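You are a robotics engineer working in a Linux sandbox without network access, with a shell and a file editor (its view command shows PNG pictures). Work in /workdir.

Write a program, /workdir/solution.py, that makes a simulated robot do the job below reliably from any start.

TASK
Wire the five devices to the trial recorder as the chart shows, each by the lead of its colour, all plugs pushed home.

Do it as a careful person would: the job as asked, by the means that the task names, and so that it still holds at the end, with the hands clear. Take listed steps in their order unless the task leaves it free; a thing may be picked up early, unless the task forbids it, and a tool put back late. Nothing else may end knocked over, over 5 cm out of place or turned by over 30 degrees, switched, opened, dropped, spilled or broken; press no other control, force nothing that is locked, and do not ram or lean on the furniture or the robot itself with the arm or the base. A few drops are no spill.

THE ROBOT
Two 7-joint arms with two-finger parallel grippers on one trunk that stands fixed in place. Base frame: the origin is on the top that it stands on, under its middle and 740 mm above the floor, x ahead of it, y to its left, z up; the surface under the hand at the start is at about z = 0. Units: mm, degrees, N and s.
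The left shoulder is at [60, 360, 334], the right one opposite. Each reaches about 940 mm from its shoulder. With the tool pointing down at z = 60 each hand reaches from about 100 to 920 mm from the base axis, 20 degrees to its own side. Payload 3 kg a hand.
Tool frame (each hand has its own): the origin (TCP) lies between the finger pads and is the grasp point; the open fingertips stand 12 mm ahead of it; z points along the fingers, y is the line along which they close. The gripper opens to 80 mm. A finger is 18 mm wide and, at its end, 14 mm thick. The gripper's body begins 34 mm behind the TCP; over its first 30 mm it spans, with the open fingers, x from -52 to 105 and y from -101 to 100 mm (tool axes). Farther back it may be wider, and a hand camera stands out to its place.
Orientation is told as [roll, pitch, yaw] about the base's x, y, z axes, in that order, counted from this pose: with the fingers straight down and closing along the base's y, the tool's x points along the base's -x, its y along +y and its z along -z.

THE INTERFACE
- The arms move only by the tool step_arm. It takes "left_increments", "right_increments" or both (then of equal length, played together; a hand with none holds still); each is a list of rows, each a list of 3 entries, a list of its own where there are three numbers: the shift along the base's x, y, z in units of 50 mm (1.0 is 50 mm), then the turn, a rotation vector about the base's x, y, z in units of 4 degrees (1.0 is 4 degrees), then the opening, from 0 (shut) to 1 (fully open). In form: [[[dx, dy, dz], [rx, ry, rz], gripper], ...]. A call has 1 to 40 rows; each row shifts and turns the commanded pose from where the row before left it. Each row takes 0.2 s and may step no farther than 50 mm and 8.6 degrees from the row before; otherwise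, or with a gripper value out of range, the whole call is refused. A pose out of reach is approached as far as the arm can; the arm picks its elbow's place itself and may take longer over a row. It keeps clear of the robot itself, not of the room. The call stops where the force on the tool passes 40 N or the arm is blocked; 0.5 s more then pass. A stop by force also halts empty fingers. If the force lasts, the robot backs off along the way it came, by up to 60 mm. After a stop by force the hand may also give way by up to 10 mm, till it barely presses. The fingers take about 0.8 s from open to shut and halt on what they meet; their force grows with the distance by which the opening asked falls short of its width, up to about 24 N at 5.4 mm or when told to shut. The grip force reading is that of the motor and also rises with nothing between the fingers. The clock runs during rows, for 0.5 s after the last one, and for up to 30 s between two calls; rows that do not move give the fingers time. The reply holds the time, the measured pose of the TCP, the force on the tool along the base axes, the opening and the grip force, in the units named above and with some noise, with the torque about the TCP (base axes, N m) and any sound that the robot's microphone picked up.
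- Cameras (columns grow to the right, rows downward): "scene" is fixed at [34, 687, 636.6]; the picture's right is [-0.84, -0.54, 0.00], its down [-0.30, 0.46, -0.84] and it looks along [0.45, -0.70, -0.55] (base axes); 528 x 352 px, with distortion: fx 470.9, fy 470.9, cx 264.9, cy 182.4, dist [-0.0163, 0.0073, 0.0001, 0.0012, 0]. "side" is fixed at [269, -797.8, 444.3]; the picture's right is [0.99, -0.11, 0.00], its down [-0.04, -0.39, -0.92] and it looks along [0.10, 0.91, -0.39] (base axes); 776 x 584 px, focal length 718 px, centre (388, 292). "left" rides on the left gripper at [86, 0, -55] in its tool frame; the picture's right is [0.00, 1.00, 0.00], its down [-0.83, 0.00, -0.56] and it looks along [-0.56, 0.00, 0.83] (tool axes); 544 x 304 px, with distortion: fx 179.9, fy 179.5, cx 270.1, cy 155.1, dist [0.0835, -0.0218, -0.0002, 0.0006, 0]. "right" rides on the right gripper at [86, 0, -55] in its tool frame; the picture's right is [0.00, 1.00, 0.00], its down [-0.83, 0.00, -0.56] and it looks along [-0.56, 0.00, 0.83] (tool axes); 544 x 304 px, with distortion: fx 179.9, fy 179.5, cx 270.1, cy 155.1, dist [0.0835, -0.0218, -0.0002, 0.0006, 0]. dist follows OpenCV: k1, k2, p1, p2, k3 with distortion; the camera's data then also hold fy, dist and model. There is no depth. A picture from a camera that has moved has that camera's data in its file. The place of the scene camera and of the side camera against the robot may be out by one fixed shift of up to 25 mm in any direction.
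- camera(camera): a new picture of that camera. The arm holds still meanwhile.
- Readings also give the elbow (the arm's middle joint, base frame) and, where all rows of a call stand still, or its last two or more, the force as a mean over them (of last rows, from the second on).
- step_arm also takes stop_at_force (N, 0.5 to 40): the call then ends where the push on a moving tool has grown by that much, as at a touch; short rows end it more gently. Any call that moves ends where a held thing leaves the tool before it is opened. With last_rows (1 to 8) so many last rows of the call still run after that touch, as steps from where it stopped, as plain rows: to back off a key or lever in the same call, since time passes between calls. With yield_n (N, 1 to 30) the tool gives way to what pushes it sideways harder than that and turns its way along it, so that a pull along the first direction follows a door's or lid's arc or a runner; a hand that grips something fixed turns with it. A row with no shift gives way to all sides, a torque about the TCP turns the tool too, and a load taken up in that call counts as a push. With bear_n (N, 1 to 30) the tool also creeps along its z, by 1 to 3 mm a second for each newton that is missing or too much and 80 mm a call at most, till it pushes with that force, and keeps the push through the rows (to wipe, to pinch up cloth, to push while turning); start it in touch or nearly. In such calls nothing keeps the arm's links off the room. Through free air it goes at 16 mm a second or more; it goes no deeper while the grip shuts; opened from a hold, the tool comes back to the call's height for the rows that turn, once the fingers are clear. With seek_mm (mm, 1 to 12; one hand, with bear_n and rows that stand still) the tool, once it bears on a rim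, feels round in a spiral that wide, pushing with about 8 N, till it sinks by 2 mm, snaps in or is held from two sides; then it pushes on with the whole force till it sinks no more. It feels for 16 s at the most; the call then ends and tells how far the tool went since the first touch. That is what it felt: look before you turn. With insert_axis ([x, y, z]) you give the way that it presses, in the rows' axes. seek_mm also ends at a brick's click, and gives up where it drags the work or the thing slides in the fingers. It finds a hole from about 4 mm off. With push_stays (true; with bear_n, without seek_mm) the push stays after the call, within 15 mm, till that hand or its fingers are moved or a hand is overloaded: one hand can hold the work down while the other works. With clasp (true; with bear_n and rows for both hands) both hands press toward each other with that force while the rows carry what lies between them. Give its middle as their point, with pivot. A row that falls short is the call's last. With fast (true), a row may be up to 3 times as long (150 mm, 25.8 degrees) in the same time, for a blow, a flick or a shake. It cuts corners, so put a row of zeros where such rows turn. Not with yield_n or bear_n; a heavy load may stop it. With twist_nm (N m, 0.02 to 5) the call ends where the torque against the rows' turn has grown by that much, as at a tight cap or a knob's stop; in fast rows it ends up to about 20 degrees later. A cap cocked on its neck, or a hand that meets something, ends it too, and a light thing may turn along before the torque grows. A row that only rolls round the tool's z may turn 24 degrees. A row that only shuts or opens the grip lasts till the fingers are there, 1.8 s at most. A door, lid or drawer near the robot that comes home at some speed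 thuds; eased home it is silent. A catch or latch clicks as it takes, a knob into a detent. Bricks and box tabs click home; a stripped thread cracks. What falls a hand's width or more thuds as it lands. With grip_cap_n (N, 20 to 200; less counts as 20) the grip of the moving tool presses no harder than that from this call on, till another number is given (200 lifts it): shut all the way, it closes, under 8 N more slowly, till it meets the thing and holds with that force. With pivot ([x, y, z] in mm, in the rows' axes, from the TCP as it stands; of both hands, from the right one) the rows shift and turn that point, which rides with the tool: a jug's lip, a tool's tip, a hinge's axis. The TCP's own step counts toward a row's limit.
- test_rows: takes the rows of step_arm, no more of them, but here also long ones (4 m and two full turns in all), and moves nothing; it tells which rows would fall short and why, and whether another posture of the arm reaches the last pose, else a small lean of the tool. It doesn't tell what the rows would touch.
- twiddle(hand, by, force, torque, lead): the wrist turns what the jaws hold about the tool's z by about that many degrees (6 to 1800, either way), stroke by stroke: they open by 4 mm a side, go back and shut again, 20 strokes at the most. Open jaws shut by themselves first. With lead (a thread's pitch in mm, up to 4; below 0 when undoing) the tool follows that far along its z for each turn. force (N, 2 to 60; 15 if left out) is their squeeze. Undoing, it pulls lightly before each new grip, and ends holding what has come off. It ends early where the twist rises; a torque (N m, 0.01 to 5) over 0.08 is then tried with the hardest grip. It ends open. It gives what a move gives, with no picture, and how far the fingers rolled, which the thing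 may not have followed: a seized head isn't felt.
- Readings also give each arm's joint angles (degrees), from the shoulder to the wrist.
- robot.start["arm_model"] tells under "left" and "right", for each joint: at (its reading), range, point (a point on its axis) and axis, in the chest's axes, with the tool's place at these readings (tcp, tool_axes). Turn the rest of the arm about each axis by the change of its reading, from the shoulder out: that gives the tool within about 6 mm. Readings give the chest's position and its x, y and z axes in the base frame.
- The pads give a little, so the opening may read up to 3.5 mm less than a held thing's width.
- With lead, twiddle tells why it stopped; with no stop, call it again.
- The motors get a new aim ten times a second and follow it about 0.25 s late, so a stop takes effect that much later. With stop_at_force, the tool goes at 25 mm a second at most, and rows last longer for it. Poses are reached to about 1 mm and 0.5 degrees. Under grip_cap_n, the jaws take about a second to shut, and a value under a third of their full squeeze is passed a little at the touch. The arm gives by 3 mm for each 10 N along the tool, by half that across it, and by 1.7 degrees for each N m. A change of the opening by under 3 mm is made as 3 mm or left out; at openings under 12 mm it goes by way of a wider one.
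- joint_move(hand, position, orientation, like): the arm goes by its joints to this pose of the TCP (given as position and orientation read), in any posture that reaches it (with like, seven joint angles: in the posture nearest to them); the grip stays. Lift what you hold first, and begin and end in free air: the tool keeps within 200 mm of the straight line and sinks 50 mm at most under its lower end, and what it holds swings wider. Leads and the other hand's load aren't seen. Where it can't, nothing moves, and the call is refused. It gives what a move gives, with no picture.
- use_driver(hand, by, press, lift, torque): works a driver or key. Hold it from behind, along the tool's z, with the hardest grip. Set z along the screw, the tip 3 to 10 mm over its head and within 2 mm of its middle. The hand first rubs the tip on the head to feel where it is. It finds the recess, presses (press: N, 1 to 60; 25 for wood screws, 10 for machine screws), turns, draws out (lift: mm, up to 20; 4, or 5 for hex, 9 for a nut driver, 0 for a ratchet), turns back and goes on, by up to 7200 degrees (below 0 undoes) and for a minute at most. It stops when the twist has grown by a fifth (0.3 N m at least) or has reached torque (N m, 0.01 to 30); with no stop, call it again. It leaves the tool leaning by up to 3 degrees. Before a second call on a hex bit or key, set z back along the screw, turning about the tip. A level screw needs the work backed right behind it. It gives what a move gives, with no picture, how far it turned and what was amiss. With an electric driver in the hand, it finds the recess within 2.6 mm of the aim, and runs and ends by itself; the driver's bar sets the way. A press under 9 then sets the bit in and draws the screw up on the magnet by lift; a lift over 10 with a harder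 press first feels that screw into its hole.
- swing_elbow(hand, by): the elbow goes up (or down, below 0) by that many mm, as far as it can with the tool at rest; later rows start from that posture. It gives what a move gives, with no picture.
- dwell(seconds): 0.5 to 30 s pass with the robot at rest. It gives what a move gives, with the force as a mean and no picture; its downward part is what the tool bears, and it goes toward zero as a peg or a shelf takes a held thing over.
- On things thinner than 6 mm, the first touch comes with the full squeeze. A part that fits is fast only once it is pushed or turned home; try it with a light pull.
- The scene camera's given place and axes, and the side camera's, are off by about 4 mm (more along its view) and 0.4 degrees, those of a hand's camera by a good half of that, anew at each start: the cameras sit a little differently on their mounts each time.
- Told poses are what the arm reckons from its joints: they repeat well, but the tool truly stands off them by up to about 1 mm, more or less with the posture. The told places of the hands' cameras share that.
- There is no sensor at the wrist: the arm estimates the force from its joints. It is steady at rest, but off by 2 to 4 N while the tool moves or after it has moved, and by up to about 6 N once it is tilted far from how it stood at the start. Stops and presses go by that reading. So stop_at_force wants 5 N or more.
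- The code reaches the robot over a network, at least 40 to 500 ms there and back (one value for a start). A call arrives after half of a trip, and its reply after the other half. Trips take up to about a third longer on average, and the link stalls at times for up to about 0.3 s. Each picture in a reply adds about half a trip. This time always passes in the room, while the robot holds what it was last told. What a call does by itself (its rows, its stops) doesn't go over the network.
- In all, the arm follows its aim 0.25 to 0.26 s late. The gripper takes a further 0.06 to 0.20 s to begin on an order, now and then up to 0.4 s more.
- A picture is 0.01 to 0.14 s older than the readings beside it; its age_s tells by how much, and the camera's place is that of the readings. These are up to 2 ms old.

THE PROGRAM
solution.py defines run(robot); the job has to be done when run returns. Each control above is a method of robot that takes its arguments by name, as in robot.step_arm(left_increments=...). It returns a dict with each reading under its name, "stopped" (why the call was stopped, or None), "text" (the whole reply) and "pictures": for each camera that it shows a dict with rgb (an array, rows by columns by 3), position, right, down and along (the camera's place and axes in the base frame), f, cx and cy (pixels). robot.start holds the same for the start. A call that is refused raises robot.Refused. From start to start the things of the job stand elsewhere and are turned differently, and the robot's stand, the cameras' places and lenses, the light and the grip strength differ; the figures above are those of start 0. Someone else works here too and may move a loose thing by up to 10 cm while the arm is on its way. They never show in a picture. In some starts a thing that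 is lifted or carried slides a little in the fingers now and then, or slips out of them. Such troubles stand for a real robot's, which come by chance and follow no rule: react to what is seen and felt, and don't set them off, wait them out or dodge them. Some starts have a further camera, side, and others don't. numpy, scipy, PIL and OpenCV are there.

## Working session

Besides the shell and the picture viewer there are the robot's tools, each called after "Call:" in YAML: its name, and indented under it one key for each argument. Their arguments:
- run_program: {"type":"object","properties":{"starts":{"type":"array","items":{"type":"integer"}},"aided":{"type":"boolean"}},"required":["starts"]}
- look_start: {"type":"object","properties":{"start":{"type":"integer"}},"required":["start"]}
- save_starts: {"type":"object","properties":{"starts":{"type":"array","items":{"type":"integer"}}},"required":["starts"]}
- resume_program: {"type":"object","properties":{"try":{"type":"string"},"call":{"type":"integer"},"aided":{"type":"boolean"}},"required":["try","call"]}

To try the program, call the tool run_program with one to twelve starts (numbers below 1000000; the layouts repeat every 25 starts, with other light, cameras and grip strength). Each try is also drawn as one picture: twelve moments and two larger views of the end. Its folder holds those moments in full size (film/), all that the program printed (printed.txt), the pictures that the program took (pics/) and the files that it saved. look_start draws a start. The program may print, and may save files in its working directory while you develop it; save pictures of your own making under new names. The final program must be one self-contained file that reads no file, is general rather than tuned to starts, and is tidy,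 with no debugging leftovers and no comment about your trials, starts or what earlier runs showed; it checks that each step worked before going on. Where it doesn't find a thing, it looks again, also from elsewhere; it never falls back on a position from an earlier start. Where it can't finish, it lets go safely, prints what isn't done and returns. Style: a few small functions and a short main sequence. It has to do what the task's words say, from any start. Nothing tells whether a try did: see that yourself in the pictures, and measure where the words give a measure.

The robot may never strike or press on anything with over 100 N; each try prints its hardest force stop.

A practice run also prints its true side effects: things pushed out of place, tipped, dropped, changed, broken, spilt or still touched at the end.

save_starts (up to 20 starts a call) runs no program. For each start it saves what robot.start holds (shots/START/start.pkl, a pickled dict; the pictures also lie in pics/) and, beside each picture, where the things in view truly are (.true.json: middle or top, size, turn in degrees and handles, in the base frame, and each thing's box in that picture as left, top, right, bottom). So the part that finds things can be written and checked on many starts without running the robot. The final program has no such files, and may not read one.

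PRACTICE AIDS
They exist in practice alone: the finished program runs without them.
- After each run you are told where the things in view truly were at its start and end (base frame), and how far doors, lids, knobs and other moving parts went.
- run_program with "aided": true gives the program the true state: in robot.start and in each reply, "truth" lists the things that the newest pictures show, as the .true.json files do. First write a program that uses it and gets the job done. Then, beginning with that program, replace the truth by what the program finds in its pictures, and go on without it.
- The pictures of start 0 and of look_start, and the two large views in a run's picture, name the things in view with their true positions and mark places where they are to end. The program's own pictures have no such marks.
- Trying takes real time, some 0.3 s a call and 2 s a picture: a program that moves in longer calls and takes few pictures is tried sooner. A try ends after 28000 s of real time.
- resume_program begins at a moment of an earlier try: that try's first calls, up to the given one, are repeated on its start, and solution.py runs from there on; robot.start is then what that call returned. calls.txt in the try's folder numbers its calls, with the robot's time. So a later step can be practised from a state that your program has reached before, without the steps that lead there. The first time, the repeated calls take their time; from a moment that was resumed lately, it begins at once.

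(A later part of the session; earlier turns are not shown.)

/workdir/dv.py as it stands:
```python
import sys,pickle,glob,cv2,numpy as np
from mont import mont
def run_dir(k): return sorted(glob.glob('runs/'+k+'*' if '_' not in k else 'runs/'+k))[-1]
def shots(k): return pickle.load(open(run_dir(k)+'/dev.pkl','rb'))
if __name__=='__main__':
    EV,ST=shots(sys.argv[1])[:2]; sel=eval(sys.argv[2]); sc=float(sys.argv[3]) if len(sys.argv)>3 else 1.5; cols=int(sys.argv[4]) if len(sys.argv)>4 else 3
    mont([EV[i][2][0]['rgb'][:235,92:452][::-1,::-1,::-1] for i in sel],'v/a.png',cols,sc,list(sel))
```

```bash
cd /workdir && python sm.py '017_start*' | cut -c1-150 | sed 's/ s0 / /; s/ unfold280//g; s/ unfold300//g'
```

```text
== runs/017_start0
p8 h0/0 r bla (452,-190) y-27 l22 h16 c0 devSCREEN w20.2 ok
p11 h1/1 r bla (474,-152) y13 l27 h16 c0 recSCREEN w20.2 back15 ok
  ok: recSTOP*
p17 h3/3 r red (369,-282) y-54 l16 h26 c15 devSTOP w13.9 ok
  ok: devMIC*
p23 h5/5 l gre (393,190) y-35 l10 h26 c360 recMIC w13.7 back62 ok
p26 h6/6 l ora (424,157) y-65 s12 l27 h26 c7 devHEAT w16.4 ok
  ok: recHEAT*
p32 h8/8 views6 found10 l blu (461,263) y-12 l22 h26 c0 devCAM w16.4 ok
p39 h9/9 r blu (422,215) y-20 s-12 l10 h26 c111 recCAM w16.4 back46 !force(377,243,82) NOTAKE
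p42 h9/9 l blu (404,221) y-36 l10 h16 c201 recCAM w16.4 back36 !force(376,244,75) NOTAKE
p45 h9/9 l blu (386,226) y-42 s28 l10 h16 c255 recCAM w16.4 back36 !force(362,233,20) !force(368,230,40) w3.4 !force(361,234,52) !force(365,228,54) w0
p48 h9/9 l blu (381,210) y-38 l10 h16 c253 recCAM w16.4 ok
p51 h10/10
== runs/017_start1
  ok: recMIC devMIC
p14 h2/2 l ora (377,111) y37 l16 h26 c4 devHEAT w16.1 ok
  ok: recHEAT recCAM
p23 h5/5 unfold75 l blu (307,307) y77 l27 h26 c1 devCAM w16.0 ok
  ok: recSCREEN devSCREEN* recSTOP devSTOP
p38 h10/10
== runs/017_start2
  ok: recMIC devMIC devHEAT
p17 h3/3 l ora (404,-85) y-39 s12 l27 h21 c0 recHEAT w16.1 ok
p20 h4/4 r red (412,-318) y-26 s12 l16 h21 c0 recSTOP w13.6 ok
  ok: devSTOP
p26 h6/6 r bla (332,-164) y5 l10 h26 c274 recSCREEN w20.1 back42 ok
p29 h7/7 r bla (349,-214) y-39 l10 h21 c249 devSCREEN w20.1 back36 !force(409,-359,99) w0.0 !force(388,-319,118) !force(391,-372,58) w0.0 ok !force
p32 h8/8 r blu (339,186) y2 l10 h11 c126 ~devCAM w16.1 !force(320,208,45) !force(321,202,70) w0.0 !force(311,210,51) !force(315,200,53) w0.0 lay(29
p35 h8/8 r blu (328,206) y8 l10 h11 c99 ~devCAM w16.1 !force(319,214,42) !force(319,210,36) w0.0 !force(313,221,50) !force(318,210,54) w0.0 lay(284
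p38 h8/8 r blu (328,214) y8 l22 h26 c788 devCAM w16.4 back46 !force(312,211,17) !force(310,210,87) w2.5 !force(305,214,50) NOTAKE
p41 h8/8 r blu (332,212) y12 s-12 l22 h26 c378 devCAM w16.1 back46 !force(306,209,19) !force(307,210,55) w3.1 !force(309,205,48) !force(307,204,52) w3
p44 h3/6 views4 found10 PRESS recorder HEAT True
p48 h4/8 !force(412,-98,40) PRESS recorder SCREEN True
p50 h5/8 PRESS recorder STOP True
p52 h6/8 PRESS device STOP True
p54 h7/8 PRESS device SCREEN True
p56 h8/8 l blu (342,138) y5 l16 h26 c205 recCAM w16.1 back46 !force(322,136,18) NOTAKE
p59 h7/8 !force(414,134,40) PRESS device HEAT True
p61 h8/8 l blu (336,138) y4 l16 h26 c252 recCAM w16.1 back46 !force(315,136,17) NOTAKE
p64 h7/8 !force(412,134,40) PRESS device HEAT True
p66 h7/8 !force(412,-1,41) PRESS recorder MIC True
p68 h8/8 l blu (355,145) y5 s12 l10 h21 c220 recCAM w16.1 back40 !force(314,134,68) !force(324,139,97) w0.0 NOTAKE
  ok: devCAM*
p74 h9/9 l blu (344,137) y-1 l10 h16 c780 recCAM w16.1 back36 !force(309,136,64) !force(319,136,106) w0.0 NOTAKE
p77 h9/9 l blu (344,119) y-48 l10 h16 c292 recCAM !force(344,119,21) w16.1 back36 NOTIN !force(342,-2,20) lay(344,-2)
p80 h9/9
== runs/017_start4
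  ok: recSCREEN
p11 h1/1 r bla (393,-223) y-33 l10 h16 c187 devSCREEN w21.1 NOTAKE
  ok: devSCREEN*
p17 h2/2 views4 found10 l ora (456,13) y-17 l16 h26 c0 devHEAT w16.3 ok
p22 h3/3 views4 found10 l ora (444,-31) y-29 l22 h16 c0 recHEAT w16.3 ok
p27 h4/4 views4 found10 l blu (404,241) y-14 l10 h16 c0 recCAM w16.3 ok
p32 h5/5 views4 found10 l blu (409,242) y65 l22 h26 c0 devCAM w16.3 ok
p37 h6/6 views4 found10 l gre (343,36) y20 s-12 l10 h26 c237 recMIC w13.4 back62 !force(306,30,17) NOTAKE
p42 h5/6 views4 found10 !force(463,45,40) PRESS recorder HEAT True
p46 h6/6 views6 found9 l gre (328,81) y22 s-12 l10 h26 c264 devMIC w13.8 back62 !force(294,74,17) NOTAKE
p53 h5/6 views4 found10 PRESS device HEAT True
p57 h6/6 views6 found9 l gre (337,33) y10 s-12 l10 h26 c213 recMIC w13.8 back62 POP !force(277,34,20) NOTAKE
p64 h4/5 views4 found10 PRESS device HEAT True
p68 h5/5 views6 found9 l ora (476,35) y-6 l27 h16 c1 recHEAT w16.3 ok
p75 h6/6 views6 found9 l gre (313,33) y-1 s-12 l10 h21 c339 recMIC w13.8 back58 !force(288,39,18) NOTAKE
p82 h5/6 views6 found9 !force(462,45,40) PRESS recorder HEAT True
p88 h6/6 views6 found9 AIMFAIL r red (433,-309) yaw-67 hold74
p95 h6/6 views4 found10 l gre (300,34) y-11 s-12 l10 h26 c287 recMIC w13.4 back62 !force(288,40,17) !force(282,37,100) w0.0 NOTAKE
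p100 h6/6 views6 found9 l gre (301,34) y-18 l10 h16 c245 recMIC w13.8 back52 !force(288,38,17) NOTAKE
p107 h6/6 views4 found10 l gre (294,35) y-18 s-12 l10 h26 c294 recMIC !force(284,38,17) w14.1 back62 ok
p112 h7/7 views4 found10 l gre (303,96) y65 l10 h16 c21 devMIC w14.1 ok
p117 h8/8 views4 found10 r red (433,-293) y-53 l6 h84 c0 ~recSTOP w3.2 back102 POP lay(392,-226)
p122 h7/7 r bla (429,-292) y-40 l22 h16 c0 devSCREEN w20.2 ok
p125 h8/8 r red (368,-222) y-45 l10 h21 c215 recSTOP w13.8 back58 POP ok
p128 h8/8 r red (373,-277) y-48 l16 h21 c84 devSTOP w13.8 back26 ok
p131 h9/9 r bla (449,-305) y-35 s12 l16 h16 c0 devSCREEN w20.2 ok
p134 h10/10
== runs/017_start5
  ok: devSCREEN recSCREEN recCAM
p17 h3/3 l blu (417,301) y62 l27 h26 c18 devCAM w16.0 ok
  ok: recMIC devMIC
p26 h6/6 r red (440,-272) y-35 l27 h16 c29 recSTOP w13.6 ok
p29 h7/7 r red (412,-309) y-46 l16 h21 c211 devSTOP w13.6 ok
  ok: devHEAT* recHEAT
p38 h10/10
== runs/017_start6
  ok: recSCREEN
p11 h1/1 r bla (459,-143) y21 l22 h16 c0 devSCREEN w20.2 back20 ok
p14 h2/2 views6 found9 l blu (450,190) y24 l22 h26 c0 devCAM w16.0 !force(476,269,54) w0.0 ok
p21 h3/3 views6 found9 l blu (472,148) y-6 l27 h16 c0 recCAM w16.3 ok
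p28 h4/4 views6 found9 l gre (310,54) y-6 l10 h16 c225 devMIC w13.4 back50 ok
p35 h5/5 views6 found9 l gre (313,19) y-90 l10 h16 c0 recMIC w13.8 ok
p42 h6/6 views6 found9 l ora (376,53) y-93 l10 h16 c236 recHEAT w16.3 ok
p49 h7/7 views6 found9 l ora (331,64) y-123 s28 l10 h16 c0 ~devHEAT w16.3 lay(324,60)
p56 h7/7 views6 found9 l ora (331,32) y-51 l16 h26 c0 devHEAT w16.3 ok
p63 h8/8 views6 found9 l red (331,-290) y-125 s28 l10 h16 c656 recSTOP w28.2 NOTAKE
p70 h8/8 views6 found9 AIMFAIL l red (328,-291) yaw-118 hold54
p79 h8/8 views6 found9 AIMFAIL l red (328,-291) yaw-118 hold64
p88 h8/8 views6 found9 AIMFAIL l red (328,-291) yaw-118 hold74
p97 h8/8 views6 found9 l red (328,-292) y-118 s28 l16 h16 c642 recSTOP w28.2 !force(327,-289,15) NOTAKE
p104 h8/8 views6 found9 r red (336,-291) y-93 s12 l16 h21 c286 devSTOP !force(335,-284,27) NOTAKE
p111 h8/8 views6 found9 l red (323,-293) y-118 s28 l10 h16 c616 recSTOP w28.2 NOTAKE
p119 h8/8 views6 found9 l red (317,-289) y-100 s12 l10 h16 c282 recSTOP !force(320,-288,27) NOTAKE
p126 h8/8 views6 found9 l red (328,-291) y-79 l10 h26 c779 recSTOP !force(327,-281,26) NOTAKE
p133 h8/8 views6 found9 l red (329,-291) y-80 l6 h54 c4 ~recSTOP w2.9 back42 lay(388,-318)
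p140 h8/8 r red (381,-332) y-25 l10 h16 c0 recSTOP w13.8 ok
  ok: devSTOP
p146 h10/10
== runs/017_start7
  ok: recMIC devMIC*
p14 h2/2 l blu (438,265) y24 l22 h26 c64 devCAM w16.2 ok
  ok: recCAM devSCREEN recSCREEN devHEAT recHEAT recSTOP*
p35 h9/9 r red (381,-300) y-53 l16 h21 c0 devSTOP w13.7 ok
p38 h10/10
== runs/017_start10
  ok: recMIC devMIC recSTOP
p17 h3/3 r red (451,-279) y-29 l22 h21 c4 devSTOP w13.6 ok
  ok: devHEAT recHEAT
p26 h6/6 r bla (336,-143) y-48 l10 h16 c49 devSCREEN w20.1 ok
p29 h7/7 r bla (439,77) y61 l6 h124 c0 ~recSCREEN w2.5 back110 lay(396,-40)
p31 h7/7 r bla (395,-30) y80 l10 h16 c0 recSCREEN w20.1 NOTIN lay(394,-30)
p34 h7/7 r bla (398,-30) y47 l10 h26 c0 recSCREEN w20.1 NOTIN lay(396,-30)
p37 h7/7 r bla (396,-27) y43 s-12 l27 h26 c0 recSCREEN w19.8 NOTIN lay(394,-28)
  ok: recSCREEN recCAM devCAM
p49 h10/10
== runs/017_start11
  ok: recMIC devMIC* devHEAT recHEAT
p20 h4/4 r red (460,-208) y-28 s12 l16 h16 c11 recSTOP w13.7 ok
  ok: devSTOP recSCREEN
p29 h7/7 r bla (361,-59) y-6 s12 l10 h16 c234 devSCREEN w20.3 back32 NOTIN !force(378,0,80) w1.6 !force(366,13,50) !force(339,-36,51) w0.0 lay(384,4)
p32 h7/7 l blu (473,303) y31 s-12 l27 h16 c142 recCAM w16.4 back36 ok
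p35 h8/8 l blu (457,354) y29 l27 h26 c227 devCAM w16.0 back46 ok
p38 h9/9
== runs/017_start12
  ok: recMIC devMIC devHEAT
p17 h3/3 l ora (449,-86) y-32 l27 h21 c0 recHEAT w16.2 ok
  ok: recSCREEN
p23 h5/5 r bla (349,-135) y-65 l10 h16 c0 devSCREEN w20.0 NOTIN lay(350,-136)
  ok: devSCREEN
p29 h6/6 r red (369,-233) y-29 l10 h16 c12 recSTOP w13.6 back42 POP ok
p32 h6/6 r bla (487,-204) y-52 s50 l6 h64 c0 ~devSCREEN w2.2 lay(394,-224)
p35 h6/6 r red (351,-277) y-64 l6 h54 c0 ~devSTOP w2.6 lay(326,-278)
p38 h6/6 r bla (388,-276) y-86 l10 h16 c0 devSCREEN w20.0 ok
  ok: devSTOP
p44 h8/8 l blu (461,241) y32 s-12 l22 h16 c80 recCAM w16.2 ok
p47 h9/9 l blu (469,314) y57 s-50 l6 h54 c10 ~devCAM w2.6 !force(386,305,45) !force(393,299,73) w0.0 !force(383,310,51) !force(386,295,52) w0.0 lay(38
p50 h8/9 !force(461,354,40) PRESS device MIC True
p52 h9/9 l blu (468,355) y55 s-50 l6 h94 c1 ~devCAM w2.4 back90 lay(360,342)
p55 h9/9 l blu (480,242) y-4 l22 h26 c0 devCAM w16.0 ok
p58 h10/10
== runs/017_start13
  ok: recMIC devMIC
p14 h2/2 r ora (457,-122) y26 l22 h26 c0 devHEAT w16.2 NOSNAP
p17 h2/3 !force(460,84,40) PRESS device HEAT False
p19 h2/3 PRESS device HEAT True
  ok: recHEAT
p24 h4/4 l blu (344,181) y33 l22 h26 c9 devCAM w16.2 ok
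p27 h5/5 l blu (371,141) y32 l10 h16 c252 recCAM w16.2 back36 !force(349,128,20) !force(354,133,77) w3.1 !force(349,133,53) !force(345,128,51) w2.8
p30 h5/5 r blu (409,77) y-31 s28 l10 h16 c105 recCAM w16.2 back36 ok POP THUD
p33 h4/4 r bla (367,-124) y18 l10 h16 c0 recSCREEN w20.2 ok
p36 h5/5 r bla (387,-219) y-12 l10 h16 c0 devSCREEN w20.2 ok
p39 h6/6 r ora (433,-224) y-56 s12 l27 h21 c6 recHEAT w13.4 TIP NOTAKE
p42 h6/6 r ora (414,-235) y-68 s28 l10 h16 c0 recHEAT w13.7 TIP NOTAKE
p45 h6/6 r ora (395,-245) y-65 l10 h16 c0 recHEAT w13.7 TIP NOTAKE
p48 h6/6 r ora (480,-203) y-74 l6 h114 c0 ~recHEAT !force(423,-129,16) w2.8 back100 lay(394,-120)
p50 h6/6 r red (396,-327) y15 l10 h16 c96 recSTOP w13.7 ok
p53 h7/7 r red (422,-368) y-32 l16 h21 c246 devSTOP w13.7 back58 POP ok
p56 h7/7 views6 found9 l ora (405,-154) y-57 s12 l16 h26 c0 devHEAT w16.2 back24 ok
p63 h8/8 views6 found9 r ora (407,-220) y-36 l10 h16 c781 recHEAT !force(406,-218,26) NOTAKE
p70 h8/8 views6 found9 r ora (406,-211) y-49 l10 h16 c771 recHEAT w16.2 back36 !force(421,-73,86) NOTIN !force(390,-129,22) lay(392,-128)
p77 h8/8 r bla (410,-211) y-66 l27 h26 c250 devSCREEN w20.2 back42 NOTIN lay(384,-292)
  ok: recHEAT
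p83 h9/9 r bla (475,-388) y-55 s50 l6 h54 c0 ~devSCREEN w2.8 lay(394,-388)
p86 h9/9 r bla (372,-412) y-58 l10 h16 c0 devSCREEN w20.2 ok
p89 h10/10
== runs/017_start14
  ok: recMIC devMIC
p14 h2/2 r red (448,-279) y-26 l22 h16 c0 recSTOP w13.8 ok
p17 h3/3 r red (430,-318) y-40 l16 h21 c0 devSTOP w13.8 ok
  ok: devHEAT
p23 h5/5 views4 found10 l ora (470,-42) y-36 s12 l27 h26 c0 recHEAT w16.2 ok
p28 h6/6 views4 found10 l blu (425,295) y31 l10 h16 c287 recCAM w16.2 back36 ok
p33 h7/7 l blu (404,334) y66 l22 h26 c0 devCAM w15.9 ok
p36 h8/8 r bla (399,-99) y-19 s-12 l27 h21 c654 devSCREEN !force(391,-93,22) NOTAKE
  ok: recSCREEN*
p42 h9/9 r bla (392,-104) y9 l10 h16 c232 devSCREEN w20.2 back32 !force(414,-237,89) NOTIN !force(378,-47,122) w0.0 !force(346,-15,42) !force(338,-
p45 h9/9 r bla (382,-56) y53 s-12 l27 h16 c355 devSCREEN w20.5 NOSNAP
p48 h9/9 AIMFAIL r bla (402,-129) yaw98 hold16
p53 h9/9 r bla (401,-129) y99 l6 h124 c1 ~devSCREEN w2.7 back100 POP lay(384,-106)
p55 h8/8 r bla (341,-146) y101 s-28 l10 h16 c557 devSCREEN w20.5 NOTIN lay(354,-106)
p58 h8/8 r bla (358,-123) y32 l10 h16 c179 devSCREEN w11.3 TIP NOTAKE
p61 h8/8 r bla (350,-116) y45 l10 h16 c136 recSCREEN w11.6 TIP NOTAKE
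p64 h8/8 AIMFAIL r bla (342,-108) yaw56 hold16
p67 h8/8 AIMFAIL r bla (341,-109) yaw56 hold21
p70 h8/8 AIMFAIL r bla (342,-108) yaw58 hold26
p73 h8/8 r bla (344,-103) y61 l10 h16 c114 recSCREEN w22.7 NOTAKE
p76 h8/8 AIMFAIL l bla (342,-105) yaw58 hold16
p81 h8/8 r bla (347,-103) y62 l10 h16 c65 recSCREEN w21.3 NOTAKE
p84 h8/8 r bla (345,-103) y63 s12 l22 h26 c97 recSCREEN w11.3 TIP NOTAKE
p87 h8/8 r bla (324,-99) y92 l10 h16 c0 recSCREEN w22.4 NOTAKE
p90 h8/8 r bla (323,-99) y93 l22 h21 c18 recSCREEN w22.4 NOTAKE
p93 h8/8
```

```bash
cd /workdir && python top.py 3 017_start2:29,32,77 017_start4:37,112,117 017_start0:39 017_start13:27,33 017_start14:36,42,45 017_start11:26,29,32 017_start10:23,26,29
```

```text
(no output)
```

View /workdir/v/a.png

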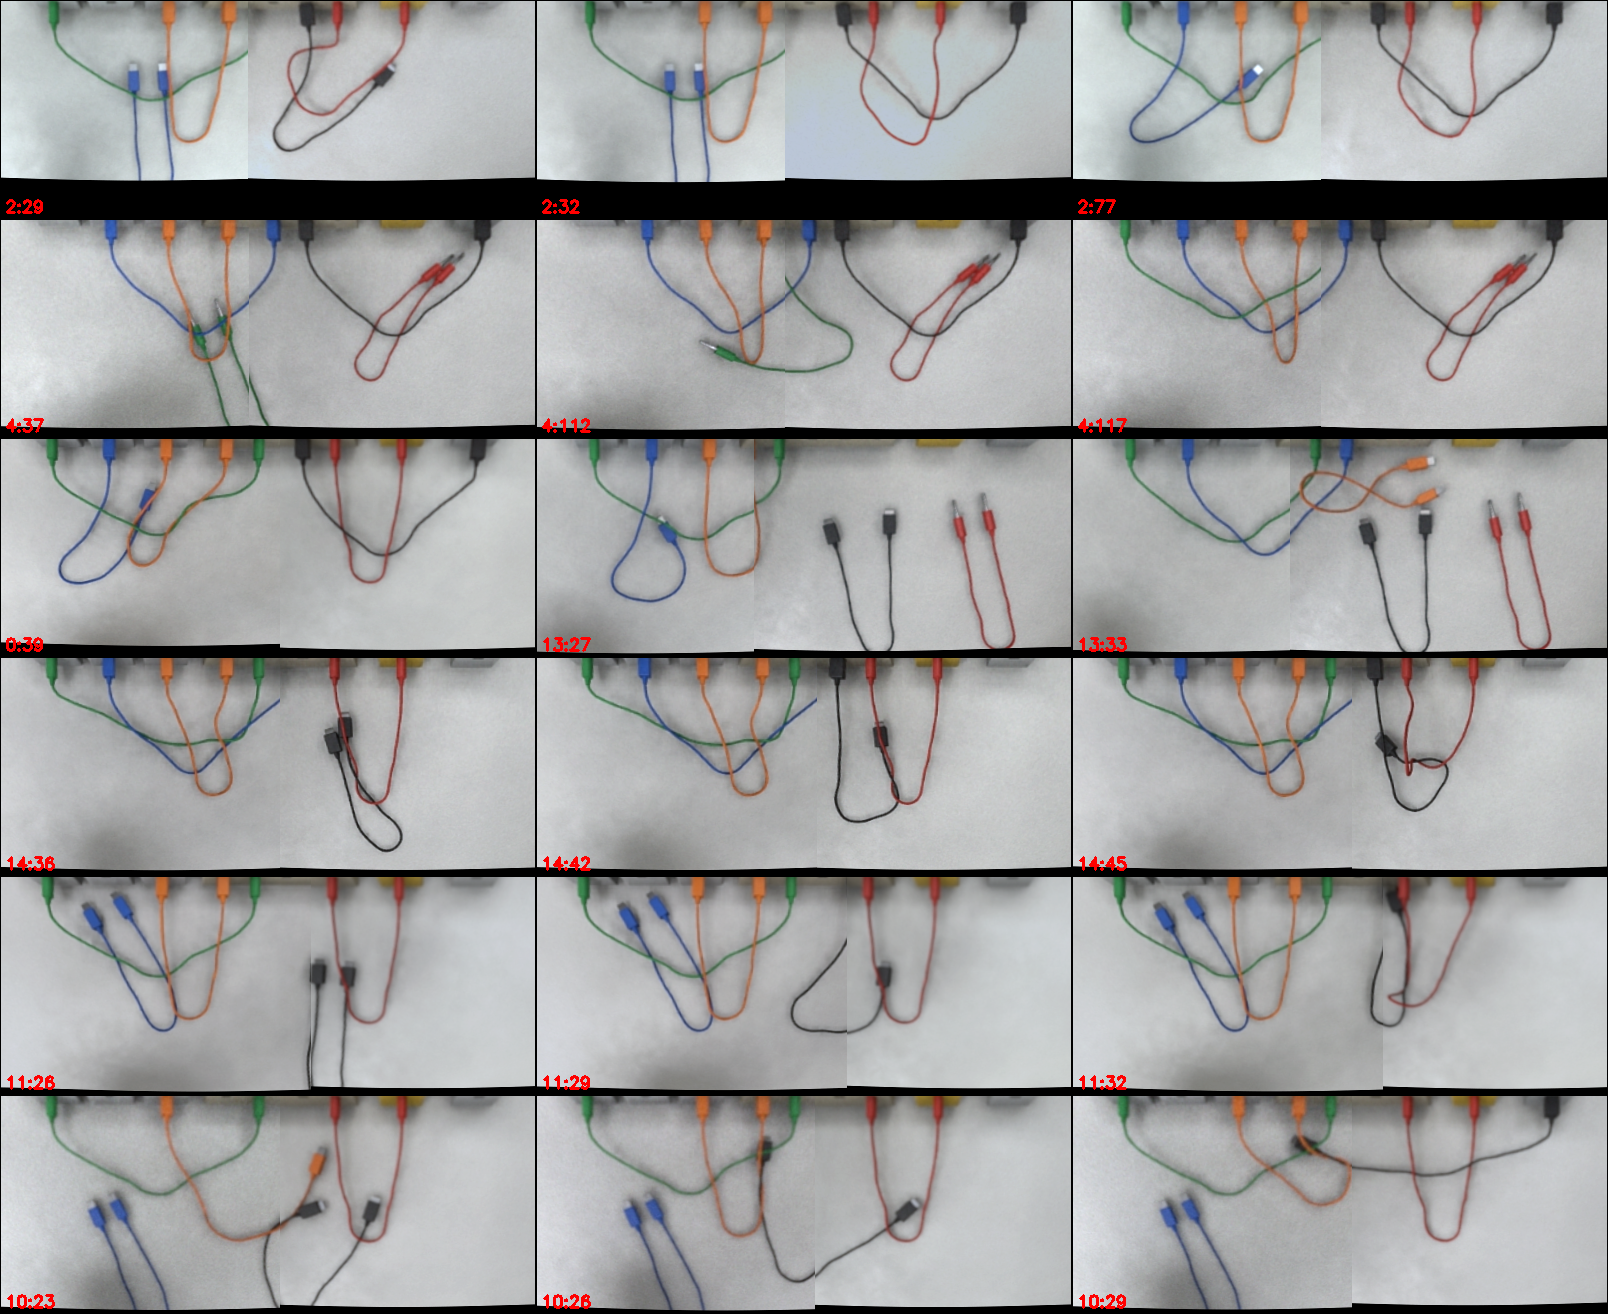

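```bash
cd /workdir && for s in 10 12 13 14 2 11; do echo "-- $s"; grep -B3 -E "plug_in False|NOT HOME" runs/017_start$s/dev.txt | grep -vE "^--| take| \* |grip" | sed 's/ seated at//; s/stopped.*: //' | cut -c1-135; done 2>/dev/null | head -70; grep -h "  out" runs/017_start0/dev.txt | tail -4;  grep -h "  out" runs/017_start11/dev.txt | tail -5
```

```text
-- 10
   .t514 (478.9,-48.8,43.9) F (1.2,1.6,0.7) w 20.1  
   .t523 (485.7,-49.0,44.7) F (2.9,0.2,-1.2) w 20.1  it sank and bears again, or is held fro
 plug_in False (493.3,-48.4,43.6) NOT HOME
   .t572 (468.7,-48.5,44.4) F (0.5,1.3,0.5) w 20.1  
   .t583 (474.2,-49.2,45.8) F (-2.2,2.7,0.7) w 20.1  it sank and bears again, or is held fro
   .t584 (474.2,-49.3,45.8) F (-0.2,2.6,0.3) w 20.1  
 plug_in False (483.3,-48.4,43.8) NOT HOME
   .t636 (464.1,-49.2,46.0) F (-0.7,1.7,1.7) w 19.8  
   .t637 (464.2,-48.2,46.1) F (-0.5,2.4,2.6) w 19.8  
   .t648 (469.4,-47.0,45.1) F (0.8,0.6,0.6) w 19.8  it sank and bears again, or is held fro
 plug_in False (479.3,-48.4,45.7) NOT HOME
-- 12
   .t348 (477.5,-309.9,43.4) F (-1.3,-2.2,0.3) w 20.0  
   .t356 (485.3,-310.5,44.4) F (-0.9,-0.6,0.6) w 20.0  it sank and bears again, or is held fro
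   .t357 (485.3,-310.5,44.4) F (-1.1,0.2,0.6) w 20.0  
 plug_in False (492.6,-310.6,43.6) NOT HOME
-- 13
   .t195 (476.5,86.0,47.1) F (-24.7,-2.7,1.8) w 16.2  
   .t196 (476.9,85.8,46.9) F (-28.8,-3.4,2.0) w 16.2  
   .t197 (476.9,85.5,46.7) F (-7.4,3.9,-4.6) w 16.2  
 plug_in True (480.2,84.7,44.1) NOT HOME
   .t1021 (421.5,-73.8,86.3) F (-1.6,0.8,-1.4) w 16.2  the force on the tool passed its limit 
 plug_in False (492.2,-4.3,44.8) NOT HOME
   .t1075 (450.8,-409.9,74.5) F (-2.5,0.3,0.9) w 20.2  
   .t1088 (503.5,-408.9,76.3) F (-3.6,0.7,-0.2) w 20.2  it sank and bears again, or is held fro
   .t1089 (502.6,-408.9,76.4) F (-1.2,-0.3,-0.2) w 20.2  
 plug_in False (478.6,-410.3,45.2) NOT HOME
-- 14
   .t587 (414.9,-237.4,89.7) F (-0.2,3.1,-2.8) w 20.0  the force on the tool changed by as muc
 plug_in False (492.1,-309.9,44.0) NOT HOME
   .t682 (485.0,-308.4,49.6) F (-24.6,1.8,1.6) w 20.2  
   .t683 (485.2,-308.4,49.9) F (-31.7,2.4,2.2) w 20.2  
   .t684 (484.9,-308.2,49.5) F (-4.0,-1.9,-0.9) w 20.2  
 plug_in True (488.0,-309.9,46.1) NOT HOME
   .t794 (477.7,-310.1,45.4) F (0.4,-0.3,0.1) w 20.5  
   .t807 (489.3,-305.3,55.9) F (-3.0,-0.9,0.0) w 20.5  
 plug_in False (492.0,-309.9,44.8) NOT HOME
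-- 2
   .t1316 (417.1,-50.5,48.1) F (-21.1,3.7,0.5) w 16.1  
   .t1333 (422.0,-48.6,41.7) F (0.8,1.9,0.0) w 15.8  it sank and bears again, or is held from
 plug_in False (440.7,-50.2,48.8) NOT HOME
-- 11
   .t460 (478.6,-259.5,43.6) F (-1.4,-0.8,0.2) w 20.3  
   .t470 (484.9,-260.3,44.1) F (-1.4,-0.8,1.4) w 20.3  it sank and bears again, or is held fro
   .t472 (484.9,-260.3,44.2) F (-1.1,-0.7,1.4) w 20.3  
 plug_in False (493.2,-259.8,43.7) NOT HOME
  out dCAM:0.0 dHEA:0.0 dMIC:0.0 dSCR:-1.0 dSTO:-4.0 rHEA:-0.5 rMIC:0.5 rSCR:-2.5 rSTO:-1.5
  out dCAM:-0.5 dHEA:0.5 dMIC:0.0 dSCR:-2.0 dSTO:-4.5 rHEA:-1.0 rMIC:1.0 rSCR:-1.0 rSTO:-1.5
  out dCAM:-0.5 dHEA:0.5 dMIC:0.5 dSCR:-1.5 dSTO:-4.0 rHEA:-2.0 rMIC:-0.5 rSCR:-3.0 rSTO:-1.0
  out dCAM:-0.5 dHEA:1.0 dMIC:0.5 dSCR:-1.0 dSTO:-3.5 rCAM:0.5 rHEA:-1.0 rMIC:0.5 rSCR:-2.0 rSTO:-1.5
  out dHEA:-0.5 dMIC:0.5 dSTO:-1.5 rHEA:-2.5 rMIC:-0.5 rSTO:1.0
  out dHEA:-1.0 dMIC:1.0 dSTO:-2.0 rHEA:-2.5 rMIC:0.0 rSCR:-1.0 rSTO:0.5
  out dHEA:-1.0 dMIC:1.0 dSTO:-1.0 rHEA:-3.5 rMIC:-0.5 rSCR:-0.5 rSTO:2.0
  out dHEA:-1.0 dMIC:0.5 dSTO:-1.0 rCAM:-0.5 rHEA:-3.0 rMIC:-0.5 rSCR:1.0 rSTO:2.5
  out dCAM:1.0 dHEA:-0.5 dMIC:0.5 dSTO:-1.0 rCAM:0.0 rHEA:-2.5 rMIC:0.0 rSCR:0.0 rSTO:2.0
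```

```bash
cd /workdir && cat > ins.py <<'E'
# statistics of insertions: offset of the hand from the planned seat at the snap
import re,sys,glob,numpy as np,collections
D=collections.defaultdict(list)
for f in glob.glob('runs/%s/dev.txt'%sys.argv[1]):
    last=None
    for l in open(f):
        if l.startswith(' aim') and 'None' not in l: m=l.split(); key=(m[3],m[-1]); last=None
        if l.startswith('   .t') and 'snap' in l: v=re.findall(r'\(([-\d.,]+)\)',l); last=np.r_[eval(v[0]),eval(v[1])]
        if l.startswith(' plug_in True') and last is not None:
            s=np.array(eval(re.findall(r'\(([-\d.,]+)\)',l)[0])); D[key[0]].append(np.r_[last[:3]-s,last[3]])
for k,v in D.items():
    v=np.array(v); print(k,len(v),'mean',v.mean(0).round(1),'sd',v.std(0).round(1),'min',v.min(0).round(1),'max',v.max(0).round(1))
E
python ins.py '017_*'
```

```text
green 24 mean [-0.5  0.3  0.2 -8.7] sd [1.  0.3 0.8 2.7] min [ -1.9  -0.5  -3.  -16.4] max [ 2.2  0.8  0.9 -1.5]
red 24 mean [ -0.8   0.2   0.2 -10. ] sd [1.2 0.4 0.5 1.9] min [ -3.4  -0.7  -0.6 -15.8] max [ 1.5  1.2  1.9 -6.1]
orange 26 mean [ -0.2   0.4   0.5 -11.8] sd [1.4 0.6 0.5 4.5] min [ -3.3  -0.4  -1.2 -23. ] max [ 2.9  1.8  1.8 -1.4]
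black 26 mean [-1.2  0.4  0.9 -8.5] sd [2.1 0.6 0.9 6.1] min [ -5.4  -0.8  -1.4 -19.8] max [5.9 2.1 3.5 7.1]
blue 23 mean [-0.2  0.4  0.6 -9.7] sd [1.4 0.4 0.6 3.7] min [ -2.8  -0.6  -1.4 -17.2] max [ 2.2  1.1  2.3 -1.3]
```

```bash
cd /workdir && ls && wc -l p1.py p2.py p3.py dev.py && cat p1.py
```

```text
base.py
cal1.py
cal2.py
cal3.py
cam.py
dev.py
dv.py
exp.py
ins.py
kin.py
lay.py
mk.sh
mont.py
old
p1.py
p2.py
p3.py
pics
prog.py
rp.py
runs
shots
show.py
sm.py
solution.py
start0
t0.py
t1.py
t2.py
t3.py
t4.py
t5.py
t6.py
top.py
v
views.pkl
  306 p1.py
  362 p2.py
  217 p3.py
   65 dev.py
  950 total
"""Wires the five devices to the trial recorder, each by the lead of its colour.

Both hand cameras are calibrated on the finger pads and then find the row of sockets.  After
that the program repeats: look over the table, choose the plug that is easiest to take, and
either plug it in or first lay it where it can be taken properly.  Units are mm and degrees.
"""
from collections import namedtuple
from functools import cached_property
from itertools import combinations, permutations, product

import cv2
import numpy as np
from scipy.ndimage import map_coordinates
from scipy.optimize import least_squares
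from scipy.spatial import ConvexHull
from scipy.spatial.transform import Rotation
from scipy.special import expit

# ---------------------------------------------------------------- the equipment

Kind = namedtuple("Kind", "width height tip round hole")
JACK = Kind(15.0, 15.0, 30.0, True, (7.5, 7.5))
SQUARE = Kind(17.0, 14.0, 13.0, False, (13.0, 10.5))
FLAT = Kind(21.0, 12.0, 9.0, False, (15.0, 6.0))
BODY, CORD = 32.0, 4.0      # the length of a plug's body, the thickness of a cord
KIND = {"green": JACK, "blue": SQUARE, "orange": SQUARE, "red": JACK, "black": FLAT}
# A colour's range of hue, and the saturation of a pixel that it half covers.
HUE = {"green": (90, 175, 0.27), "blue": (190, 260, 0.34), "orange": (11, 40, 0.38), "red": (-25, 11, 0.35)}
CHART = {"MIC": "green", "CAM": "blue", "HEAT": "orange", "STOP": "red", "SCREEN": "black"}

# A socket: its place along the row from the recorder's middle, and how far the hand has to
# lean back and how far back it has to hold the plug to stay clear of what stands above.
Socket = namedtuple("Socket", "unit label along lean hold")
SOCKETS = [Socket("device", "MIC", 355, 10, 16), Socket("device", "CAM", 270, 22, 26),
           Socket("device", "HEAT", 185, 16, 26), Socket("recorder", "HEAT", 96, 4, 16),
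           Socket("recorder", "MIC", 48, 4, 16), Socket("recorder", "CAM", 0, 4, 16),
           Socket("recorder", "SCREEN", -48, 4, 16), Socket("recorder", "STOP", -96, 4, 16),
           Socket("device", "STOP", -195, 16, 21), Socket("device", "SCREEN", -310, 10, 16)]
SOCKET_HEIGHT = 34.8
# Cases, lenses, posts, button and monitor, as boxes (low corner, high corner) along the row.
FITTINGS = np.array([[[0, -347, -9], [90, 392, 63]], [[0, 248, 110], [90, 292, 158]],
                     [[14, 160, 0], [90, 380, 202]], [[14, -220, 0], [90, -170, 95]],
                     [[28, -392, 0], [90, -228, 178]], [[115, -330, 0], [330, 330, 350]]], float)

# ---------------------------------------------------------------- the hand

DOWN = np.diag([-1.0, 1.0, -1.0])
UP = np.array([0.0, 0.0, 1.0])
CAMERA_AT = np.array([86.0, 0.0, -55.0])
CAMERA_AXES = np.array([[0, 1, 0], [-0.8272, 0, -0.5619], [-0.5619, 0, 0.8272]])
FINGER_ROW = 196        # the fingers show in the picture from this row on
PAD_OUTLINE = np.array([[6.6, 41, 10.6], [6.6, 50.8, 10.6], [6.6, 50.8, -3.8],
                        [-13.2, 50.8, -3.8], [-13.2, 41, -3.8]])
STILL = (np.zeros(3), np.zeros(3))
GENTLY = {"stop_at_force": 10}
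# Where each hand goes to look over the table: ahead, to its own side, up, and its lean.
OUTLOOKS = [(410, 190, 280, -20), (390, 130, 180, -5), (400, 340, 180, -5)]

Plug = namedtuple("Plug", "colour at yaw fit view")      # at: the middle of its body
# A grasp is direct if the plug can go into its socket as it is held; else it is only laid elsewhere.
Grasp = namedtuple("Grasp", "cost hand plug pose skew lean hold width opening socket direct")


def heading(yaw):
    return np.array([np.cos(np.radians(yaw)), np.sin(np.radians(yaw)), 0.0])


def turned(yaw):
    return np.array([heading(yaw), heading(yaw + 90), UP])


def bearing(direction):
    return np.degrees(np.arctan2(direction[1], direction[0]))


def wrap(angle):
    return (angle + 180) % 360 - 180


def attitude(yaw=0.0, lean=0.0):
    """Tool axes with the camera behind the fingers and the fingers leaning ahead."""
    return Rotation.from_euler("ZY", [yaw, -lean], degrees=True).as_matrix() @ DOWN


class Pose(namedtuple("Pose", "at axes")):
    @property
    def yaw(self):
        return bearing(np.cross(self.axes[:, 1], UP))

    def moved(self, by):
        return Pose(self.at + by, self.axes)


# ---------------------------------------------------------------- seeing

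class View:
    """A hand camera's picture together with the place that it was taken from."""

    def __init__(self, picture, position, axes):
        self.picture, self.rgb, self.at, self.axes = picture, picture["rgb"], position, axes

    @cached_property
    def masks(self):
        return colour_masks(self)

    def project(self, points):
        c = self.picture
        k1, k2, p1, p2, _ = c["dist"]
        q = (np.asarray(points, float) - self.at) @ self.axes.T
        depth = np.maximum(q[..., 2], np.hypot(q[..., 0], q[..., 1]) / 1.75)
        x, y = q[..., 0] / depth, q[..., 1] / depth
        r2 = x * x + y * y
        gain = 1 + k1 * r2 + k2 * r2 * r2
        u = x * gain + 2 * p1 * x * y + p2 * (r2 + 2 * x * x)
        v = y * gain + 2 * p2 * x * y + p1 * (r2 + 2 * y * y)
        return np.stack([c["f"] * u + c["cx"], c["fy"] * v + c["cy"]], -1)

    def sample(self, image, points):
        """The image's values at a sheet of points in space; zero outside the picture."""
        uv = self.project(points).astype(np.float32)
        return cv2.remap(image, uv[..., 0], uv[..., 1], cv2.INTER_LINEAR)

    def cover(self, solids, grow=0):
        """The pixels that these convex solids cover."""
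        mask = np.zeros(self.rgb.shape[:2], np.uint8)
        for corners in solids:
            cv2.fillConvexPoly(mask, cv2.convexHull(self.project(corners).round().astype(np.int32)), 1)
        return cv2.dilate(mask, np.ones((2 * grow + 1,) * 2, np.uint8)) > 0


def sheet(xs, ys, zs):
    """A two-dimensional grid of points; one of the three coordinates is a single number."""
    return np.stack(np.meshgrid(xs, ys, zs, indexing="ij"), -1).squeeze().astype(float)


TABLE = sheet(np.arange(150, 600, 2.0), np.arange(-560, 560, 2.0), 0)


def corners(low, high):
    return np.array(list(product(*zip(low, high))), float)


def camera_offset(pictures):
    """Where the camera truly sits on the hand, from the outline of the open pads."""
    greys = [cv2.GaussianBlur(p["rgb"].max(2).astype(np.float32), (0, 0), 0.8) for p in pictures]
    grey = np.max([g / np.median(g[170:260, 140:400]) for g in greys], 0)
    steps = np.linspace(0.2, 0.8, 7)[:, None]
    points = np.concatenate([a + steps * (b - a) for a, b in zip(PAD_OUTLINE, PAD_OUTLINE[1:])])
    tangents = np.repeat(np.diff(PAD_OUTLINE, axis=0), len(steps), 0)
    points, tangents = np.r_[points, points * [1, -1, 1]], np.r_[tangents, tangents * [-1, 1, -1]]

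    def outline(offset):
        view = View(pictures[0], CAMERA_AT + offset, CAMERA_AXES)
        uv = view.project(points)
        d = view.project(points + 0.01 * tangents) - uv
        return uv, np.c_[d[:, 1], -d[:, 0]] / np.linalg.norm(d, axis=1, keepdims=True)

    def contrast(uv, normal, half):
        outer, inner = (map_coordinates(grey, (uv + s * normal).T[::-1], order=1) for s in (half, -half))
        return (np.minimum(outer, 0.9) - inner).T

    tries = np.array(list(product(range(-6, 7), range(-6, 7), range(-14, 15, 2)))) @ CAMERA_AXES
    offset = max(tries, key=lambda t: contrast(*outline(t), 2.5).sum())
    for reach in (3, 2, 2):
        uv, normal = outline(offset)
        near = uv[:, None] + np.arange(-reach, reach, 0.1)[:, None] * normal[:, None]
        edge = near[np.arange(len(uv)), contrast(near, normal[:, None], 1.0).argmax(1)]
        offset = least_squares(lambda t: ((outline(t)[0] - edge) * normal).sum(1), offset,
                               loss="soft_l1", f_scale=0.3).x
    return offset


def match_hole(view, place, kind):
    """The middle of the socket's hole near this place, and how well its shape matches."""
    step, (width, height) = 0.25, kind.hole
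    ys, zs = np.arange(-20, 20, step), np.arange(-16, 16, step)
    patch = view.sample(view.rgb, place + sheet(0, ys, zs)).mean(2).astype(np.float32)
    a, b = np.meshgrid(*(np.arange(-s / 2 - 3.5, s / 2 + 3.6, step) for s in kind.hole), indexing="ij")
    rim = np.hypot(a, b) - width / 2 if kind.round else np.maximum(abs(a) - width / 2, abs(b) - height / 2)
    match = cv2.matchTemplate(patch, np.tanh(rim).astype(np.float32), cv2.TM_CCOEFF_NORMED)
    i, j = np.unravel_index(match.argmax(), match.shape)
    ray = place + [0, ys[i] - a[0, 0], zs[j] - b[0, 0]] - view.at
    return view.at + ray * (SOCKET_HEIGHT - view.at[2]) / ray[2], match.max()


def find_row(views):
    """The foot of the recorder's middle socket, or None unless the sockets show as expected."""
    along = np.array([[0, s.along, SOCKET_HEIGHT] for s in SOCKETS])
    origins = sheet(np.arange(440, 600, 1.5), np.arange(-250, 250, 1.5), 0)
    places = origins[:, :, None] + along
    total = count = 0
    for view in views:
        grey = np.log(view.rgb.mean(2) + 10).astype(np.float32)
        spots = (cv2.GaussianBlur(grey, (0, 0), 7) - cv2.GaussianBlur(grey, (0, 0), 2)).clip(-1, 0.4)
        ahead = abs(places[..., 1] - view.at[1]) < 130
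        total = total + ahead * map_coordinates(spots, view.project(places).T[::-1], order=1).T
        count = count + ahead
    score = (total / np.maximum(count, 1)).sum(-1)
    origin = origins[np.unravel_index(score.argmax(), score.shape)]
    found = []
    for socket, offset in zip(SOCKETS, along):
        view = min(views, key=lambda v: abs(v.at[1] - origin[1] - offset[1]))
        place, match = match_hole(view, origin + offset, KIND[CHART[socket.label]])
        if match > 0.8:
            found.append(place - offset)
    return np.median(found, 0) if len(found) >= 8 else None


def colour_masks(view):
    """For each lead, how much each pixel has its colour (0 to 1)."""
    rgb = cv2.GaussianBlur(view.rgb.astype(np.float32), (0, 0), 0.6)
    table = rgb[:FINGER_ROW, 130:410].reshape(-1, 3)
    table = table[table.sum(1) >= np.median(table.sum(1))]
    hue, saturation, value = cv2.split(cv2.cvtColor(rgb / np.median(table, 0), cv2.COLOR_RGB2HSV))
    hue = np.where(hue > 300, hue - 360, hue)
    size = int(40 * view.picture["f"] / view.at[2]) | 1
    shade = value / cv2.blur(cv2.morphologyEx(value, cv2.MORPH_CLOSE, np.ones((size, size))), (size, size))
    masks = {colour: np.clip(saturation / half - 0.5, 0, 1) * (hue > low) * (hue <= high)
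             for colour, (low, high, half) in HUE.items()}
    masks["black"] = np.clip((0.64 - shade) / 0.26, 0, 1) * np.clip((0.5 - saturation) / 0.15, 0, 1)
    return {colour: mask.astype(np.float32) for colour, mask in masks.items()}


def rod(start, end, radius):
    return np.array([[x, *(radius * heading(a)[:2])] for x in (start, end) for a in range(0, 360, 30)])


def shape(kind):
    """The corners of a plug's body, of its sleeve, of the first piece of its cord and of its tip."""
    half = np.array([BODY, kind.width, kind.height]) / 2
    body = rod(-half[0], half[0], half[1]) if kind.round else corners(-half, half)
    return body, rod(-26, -16, 3.5), rod(-38, -26, 2), rod(16, 16 + kind.tip, kind.hole[0] / 2 - 1)


SHAPE = {colour: shape(kind) for colour, kind in KIND.items()}


def solids(colour, at, yaw):
    return [at + solid @ turned(yaw) for solid in SHAPE[colour]]


def comparison(view, visible, colour, near):
    """A function that draws a plug about here and gives it with the picture's own pixels."""
    window = view.cover([near + corners([-38, -38, -7], [38, 38, 7])]) & visible
    window &= sum(mask for other, mask in view.masks.items() if other not in (colour, "black")) < 0.5
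    if window.sum() > 5000:
        window[::2] = window[:, ::2] = False
    pixels, seen = np.argwhere(window)[:, ::-1], view.masks[colour][window]

    def draw(at, yaw):
        hulls = [ConvexHull(view.project(solid)).equations for solid in solids(colour, at, yaw)[:3]]
        outside = np.min([(edges[:, :2] @ pixels.T + edges[:, 2:]).max(0) for edges in hulls], 0)
        return expit(-outside / 0.6), seen

    return draw


def agreement(drawn, seen):
    return (drawn * np.minimum(drawn, seen)).sum() / ((drawn ** 2).sum() + 5)


def fit_plug(view, visible, colour, near):
    """The lying plug whose outline best explains the coloured patch near this place."""
    draw, height = comparison(view, visible, colour, near), KIND[colour].height / 2

    def residual(q):
        return np.r_[np.subtract(*draw([q[0], q[1], height], q[2])), 0.05 * (q[:2] - near[:2])]

    yaw = min(range(-180, 180, 20), key=lambda a: (residual(np.r_[near[:2], a]) ** 2).sum())
    x, y, yaw = min((least_squares(residual, np.r_[near[:2], yaw + turn], x_scale=[1, 1, 4], ftol=1e-3, max_nfev=12)
                     for turn in (0, 90, 180, 270)), key=lambda result: result.cost).x
    at = np.array([x, y, height])
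    return Plug(colour, at, wrap(yaw), agreement(*draw(at, yaw)), view)


def find_plugs(view, visible, colour):
    """The loose plugs of this colour: patches on the table that are too thick to be cord."""
    level = TABLE + 7 * UP
    thick = cv2.blur(view.sample(view.masks[colour] * visible, level), (7, 7))
    thick[abs(level[..., 1] - view.at[1]) > 1.15 * view.at[2]] = 0
    plugs = []
    while thick.max() > 0.55 and len(plugs) < 4:
        near = level[np.unravel_index((thick + cv2.GaussianBlur(thick, (0, 0), 3)).argmax(), thick.shape)]
        plugs.append(fit_plug(view, visible, colour, near))
        explained = view.sample(view.cover(solids(*plugs[-1][:3]), 2).astype(np.uint8), level) > 0
        thick[explained | (np.linalg.norm(level - near, axis=2) < 12)] = 0
    return [plug for plug in plugs if plug.fit > 0.65]


def trace_cord(plug):
    """The points of the cord behind a plug that show, each with its heading toward the plug and
    its distance from the body's front."""
    mask, turns = cv2.GaussianBlur(plug.view.masks[plug.colour], (0, 0), 0.8), np.arange(-36, 37, 3)
    at, yaw, points, misses = plug.at - 28 * heading(plug.yaw), plug.yaw, [], 0
    for distance in range(54, 230, 10):
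        at = np.r_[at[:2], 3.5 if distance < 70 else CORD / 2]
        ahead = at - np.array([heading(yaw + turn) for turn in turns])[:, None] * np.arange(4, 19, 2)[:, None]
        seen = plug.view.sample(mask, ahead).mean(1)
        yaw += turns[((seen + 0.02) * (1 - (turns / 80) ** 2)).argmax()]
        at = at - 10 * heading(yaw)
        misses = misses + 1 if seen.max() < 0.05 else 0
        if misses > 2:
            break
        if not misses:
            points.append((at, yaw, distance))
    return points
```

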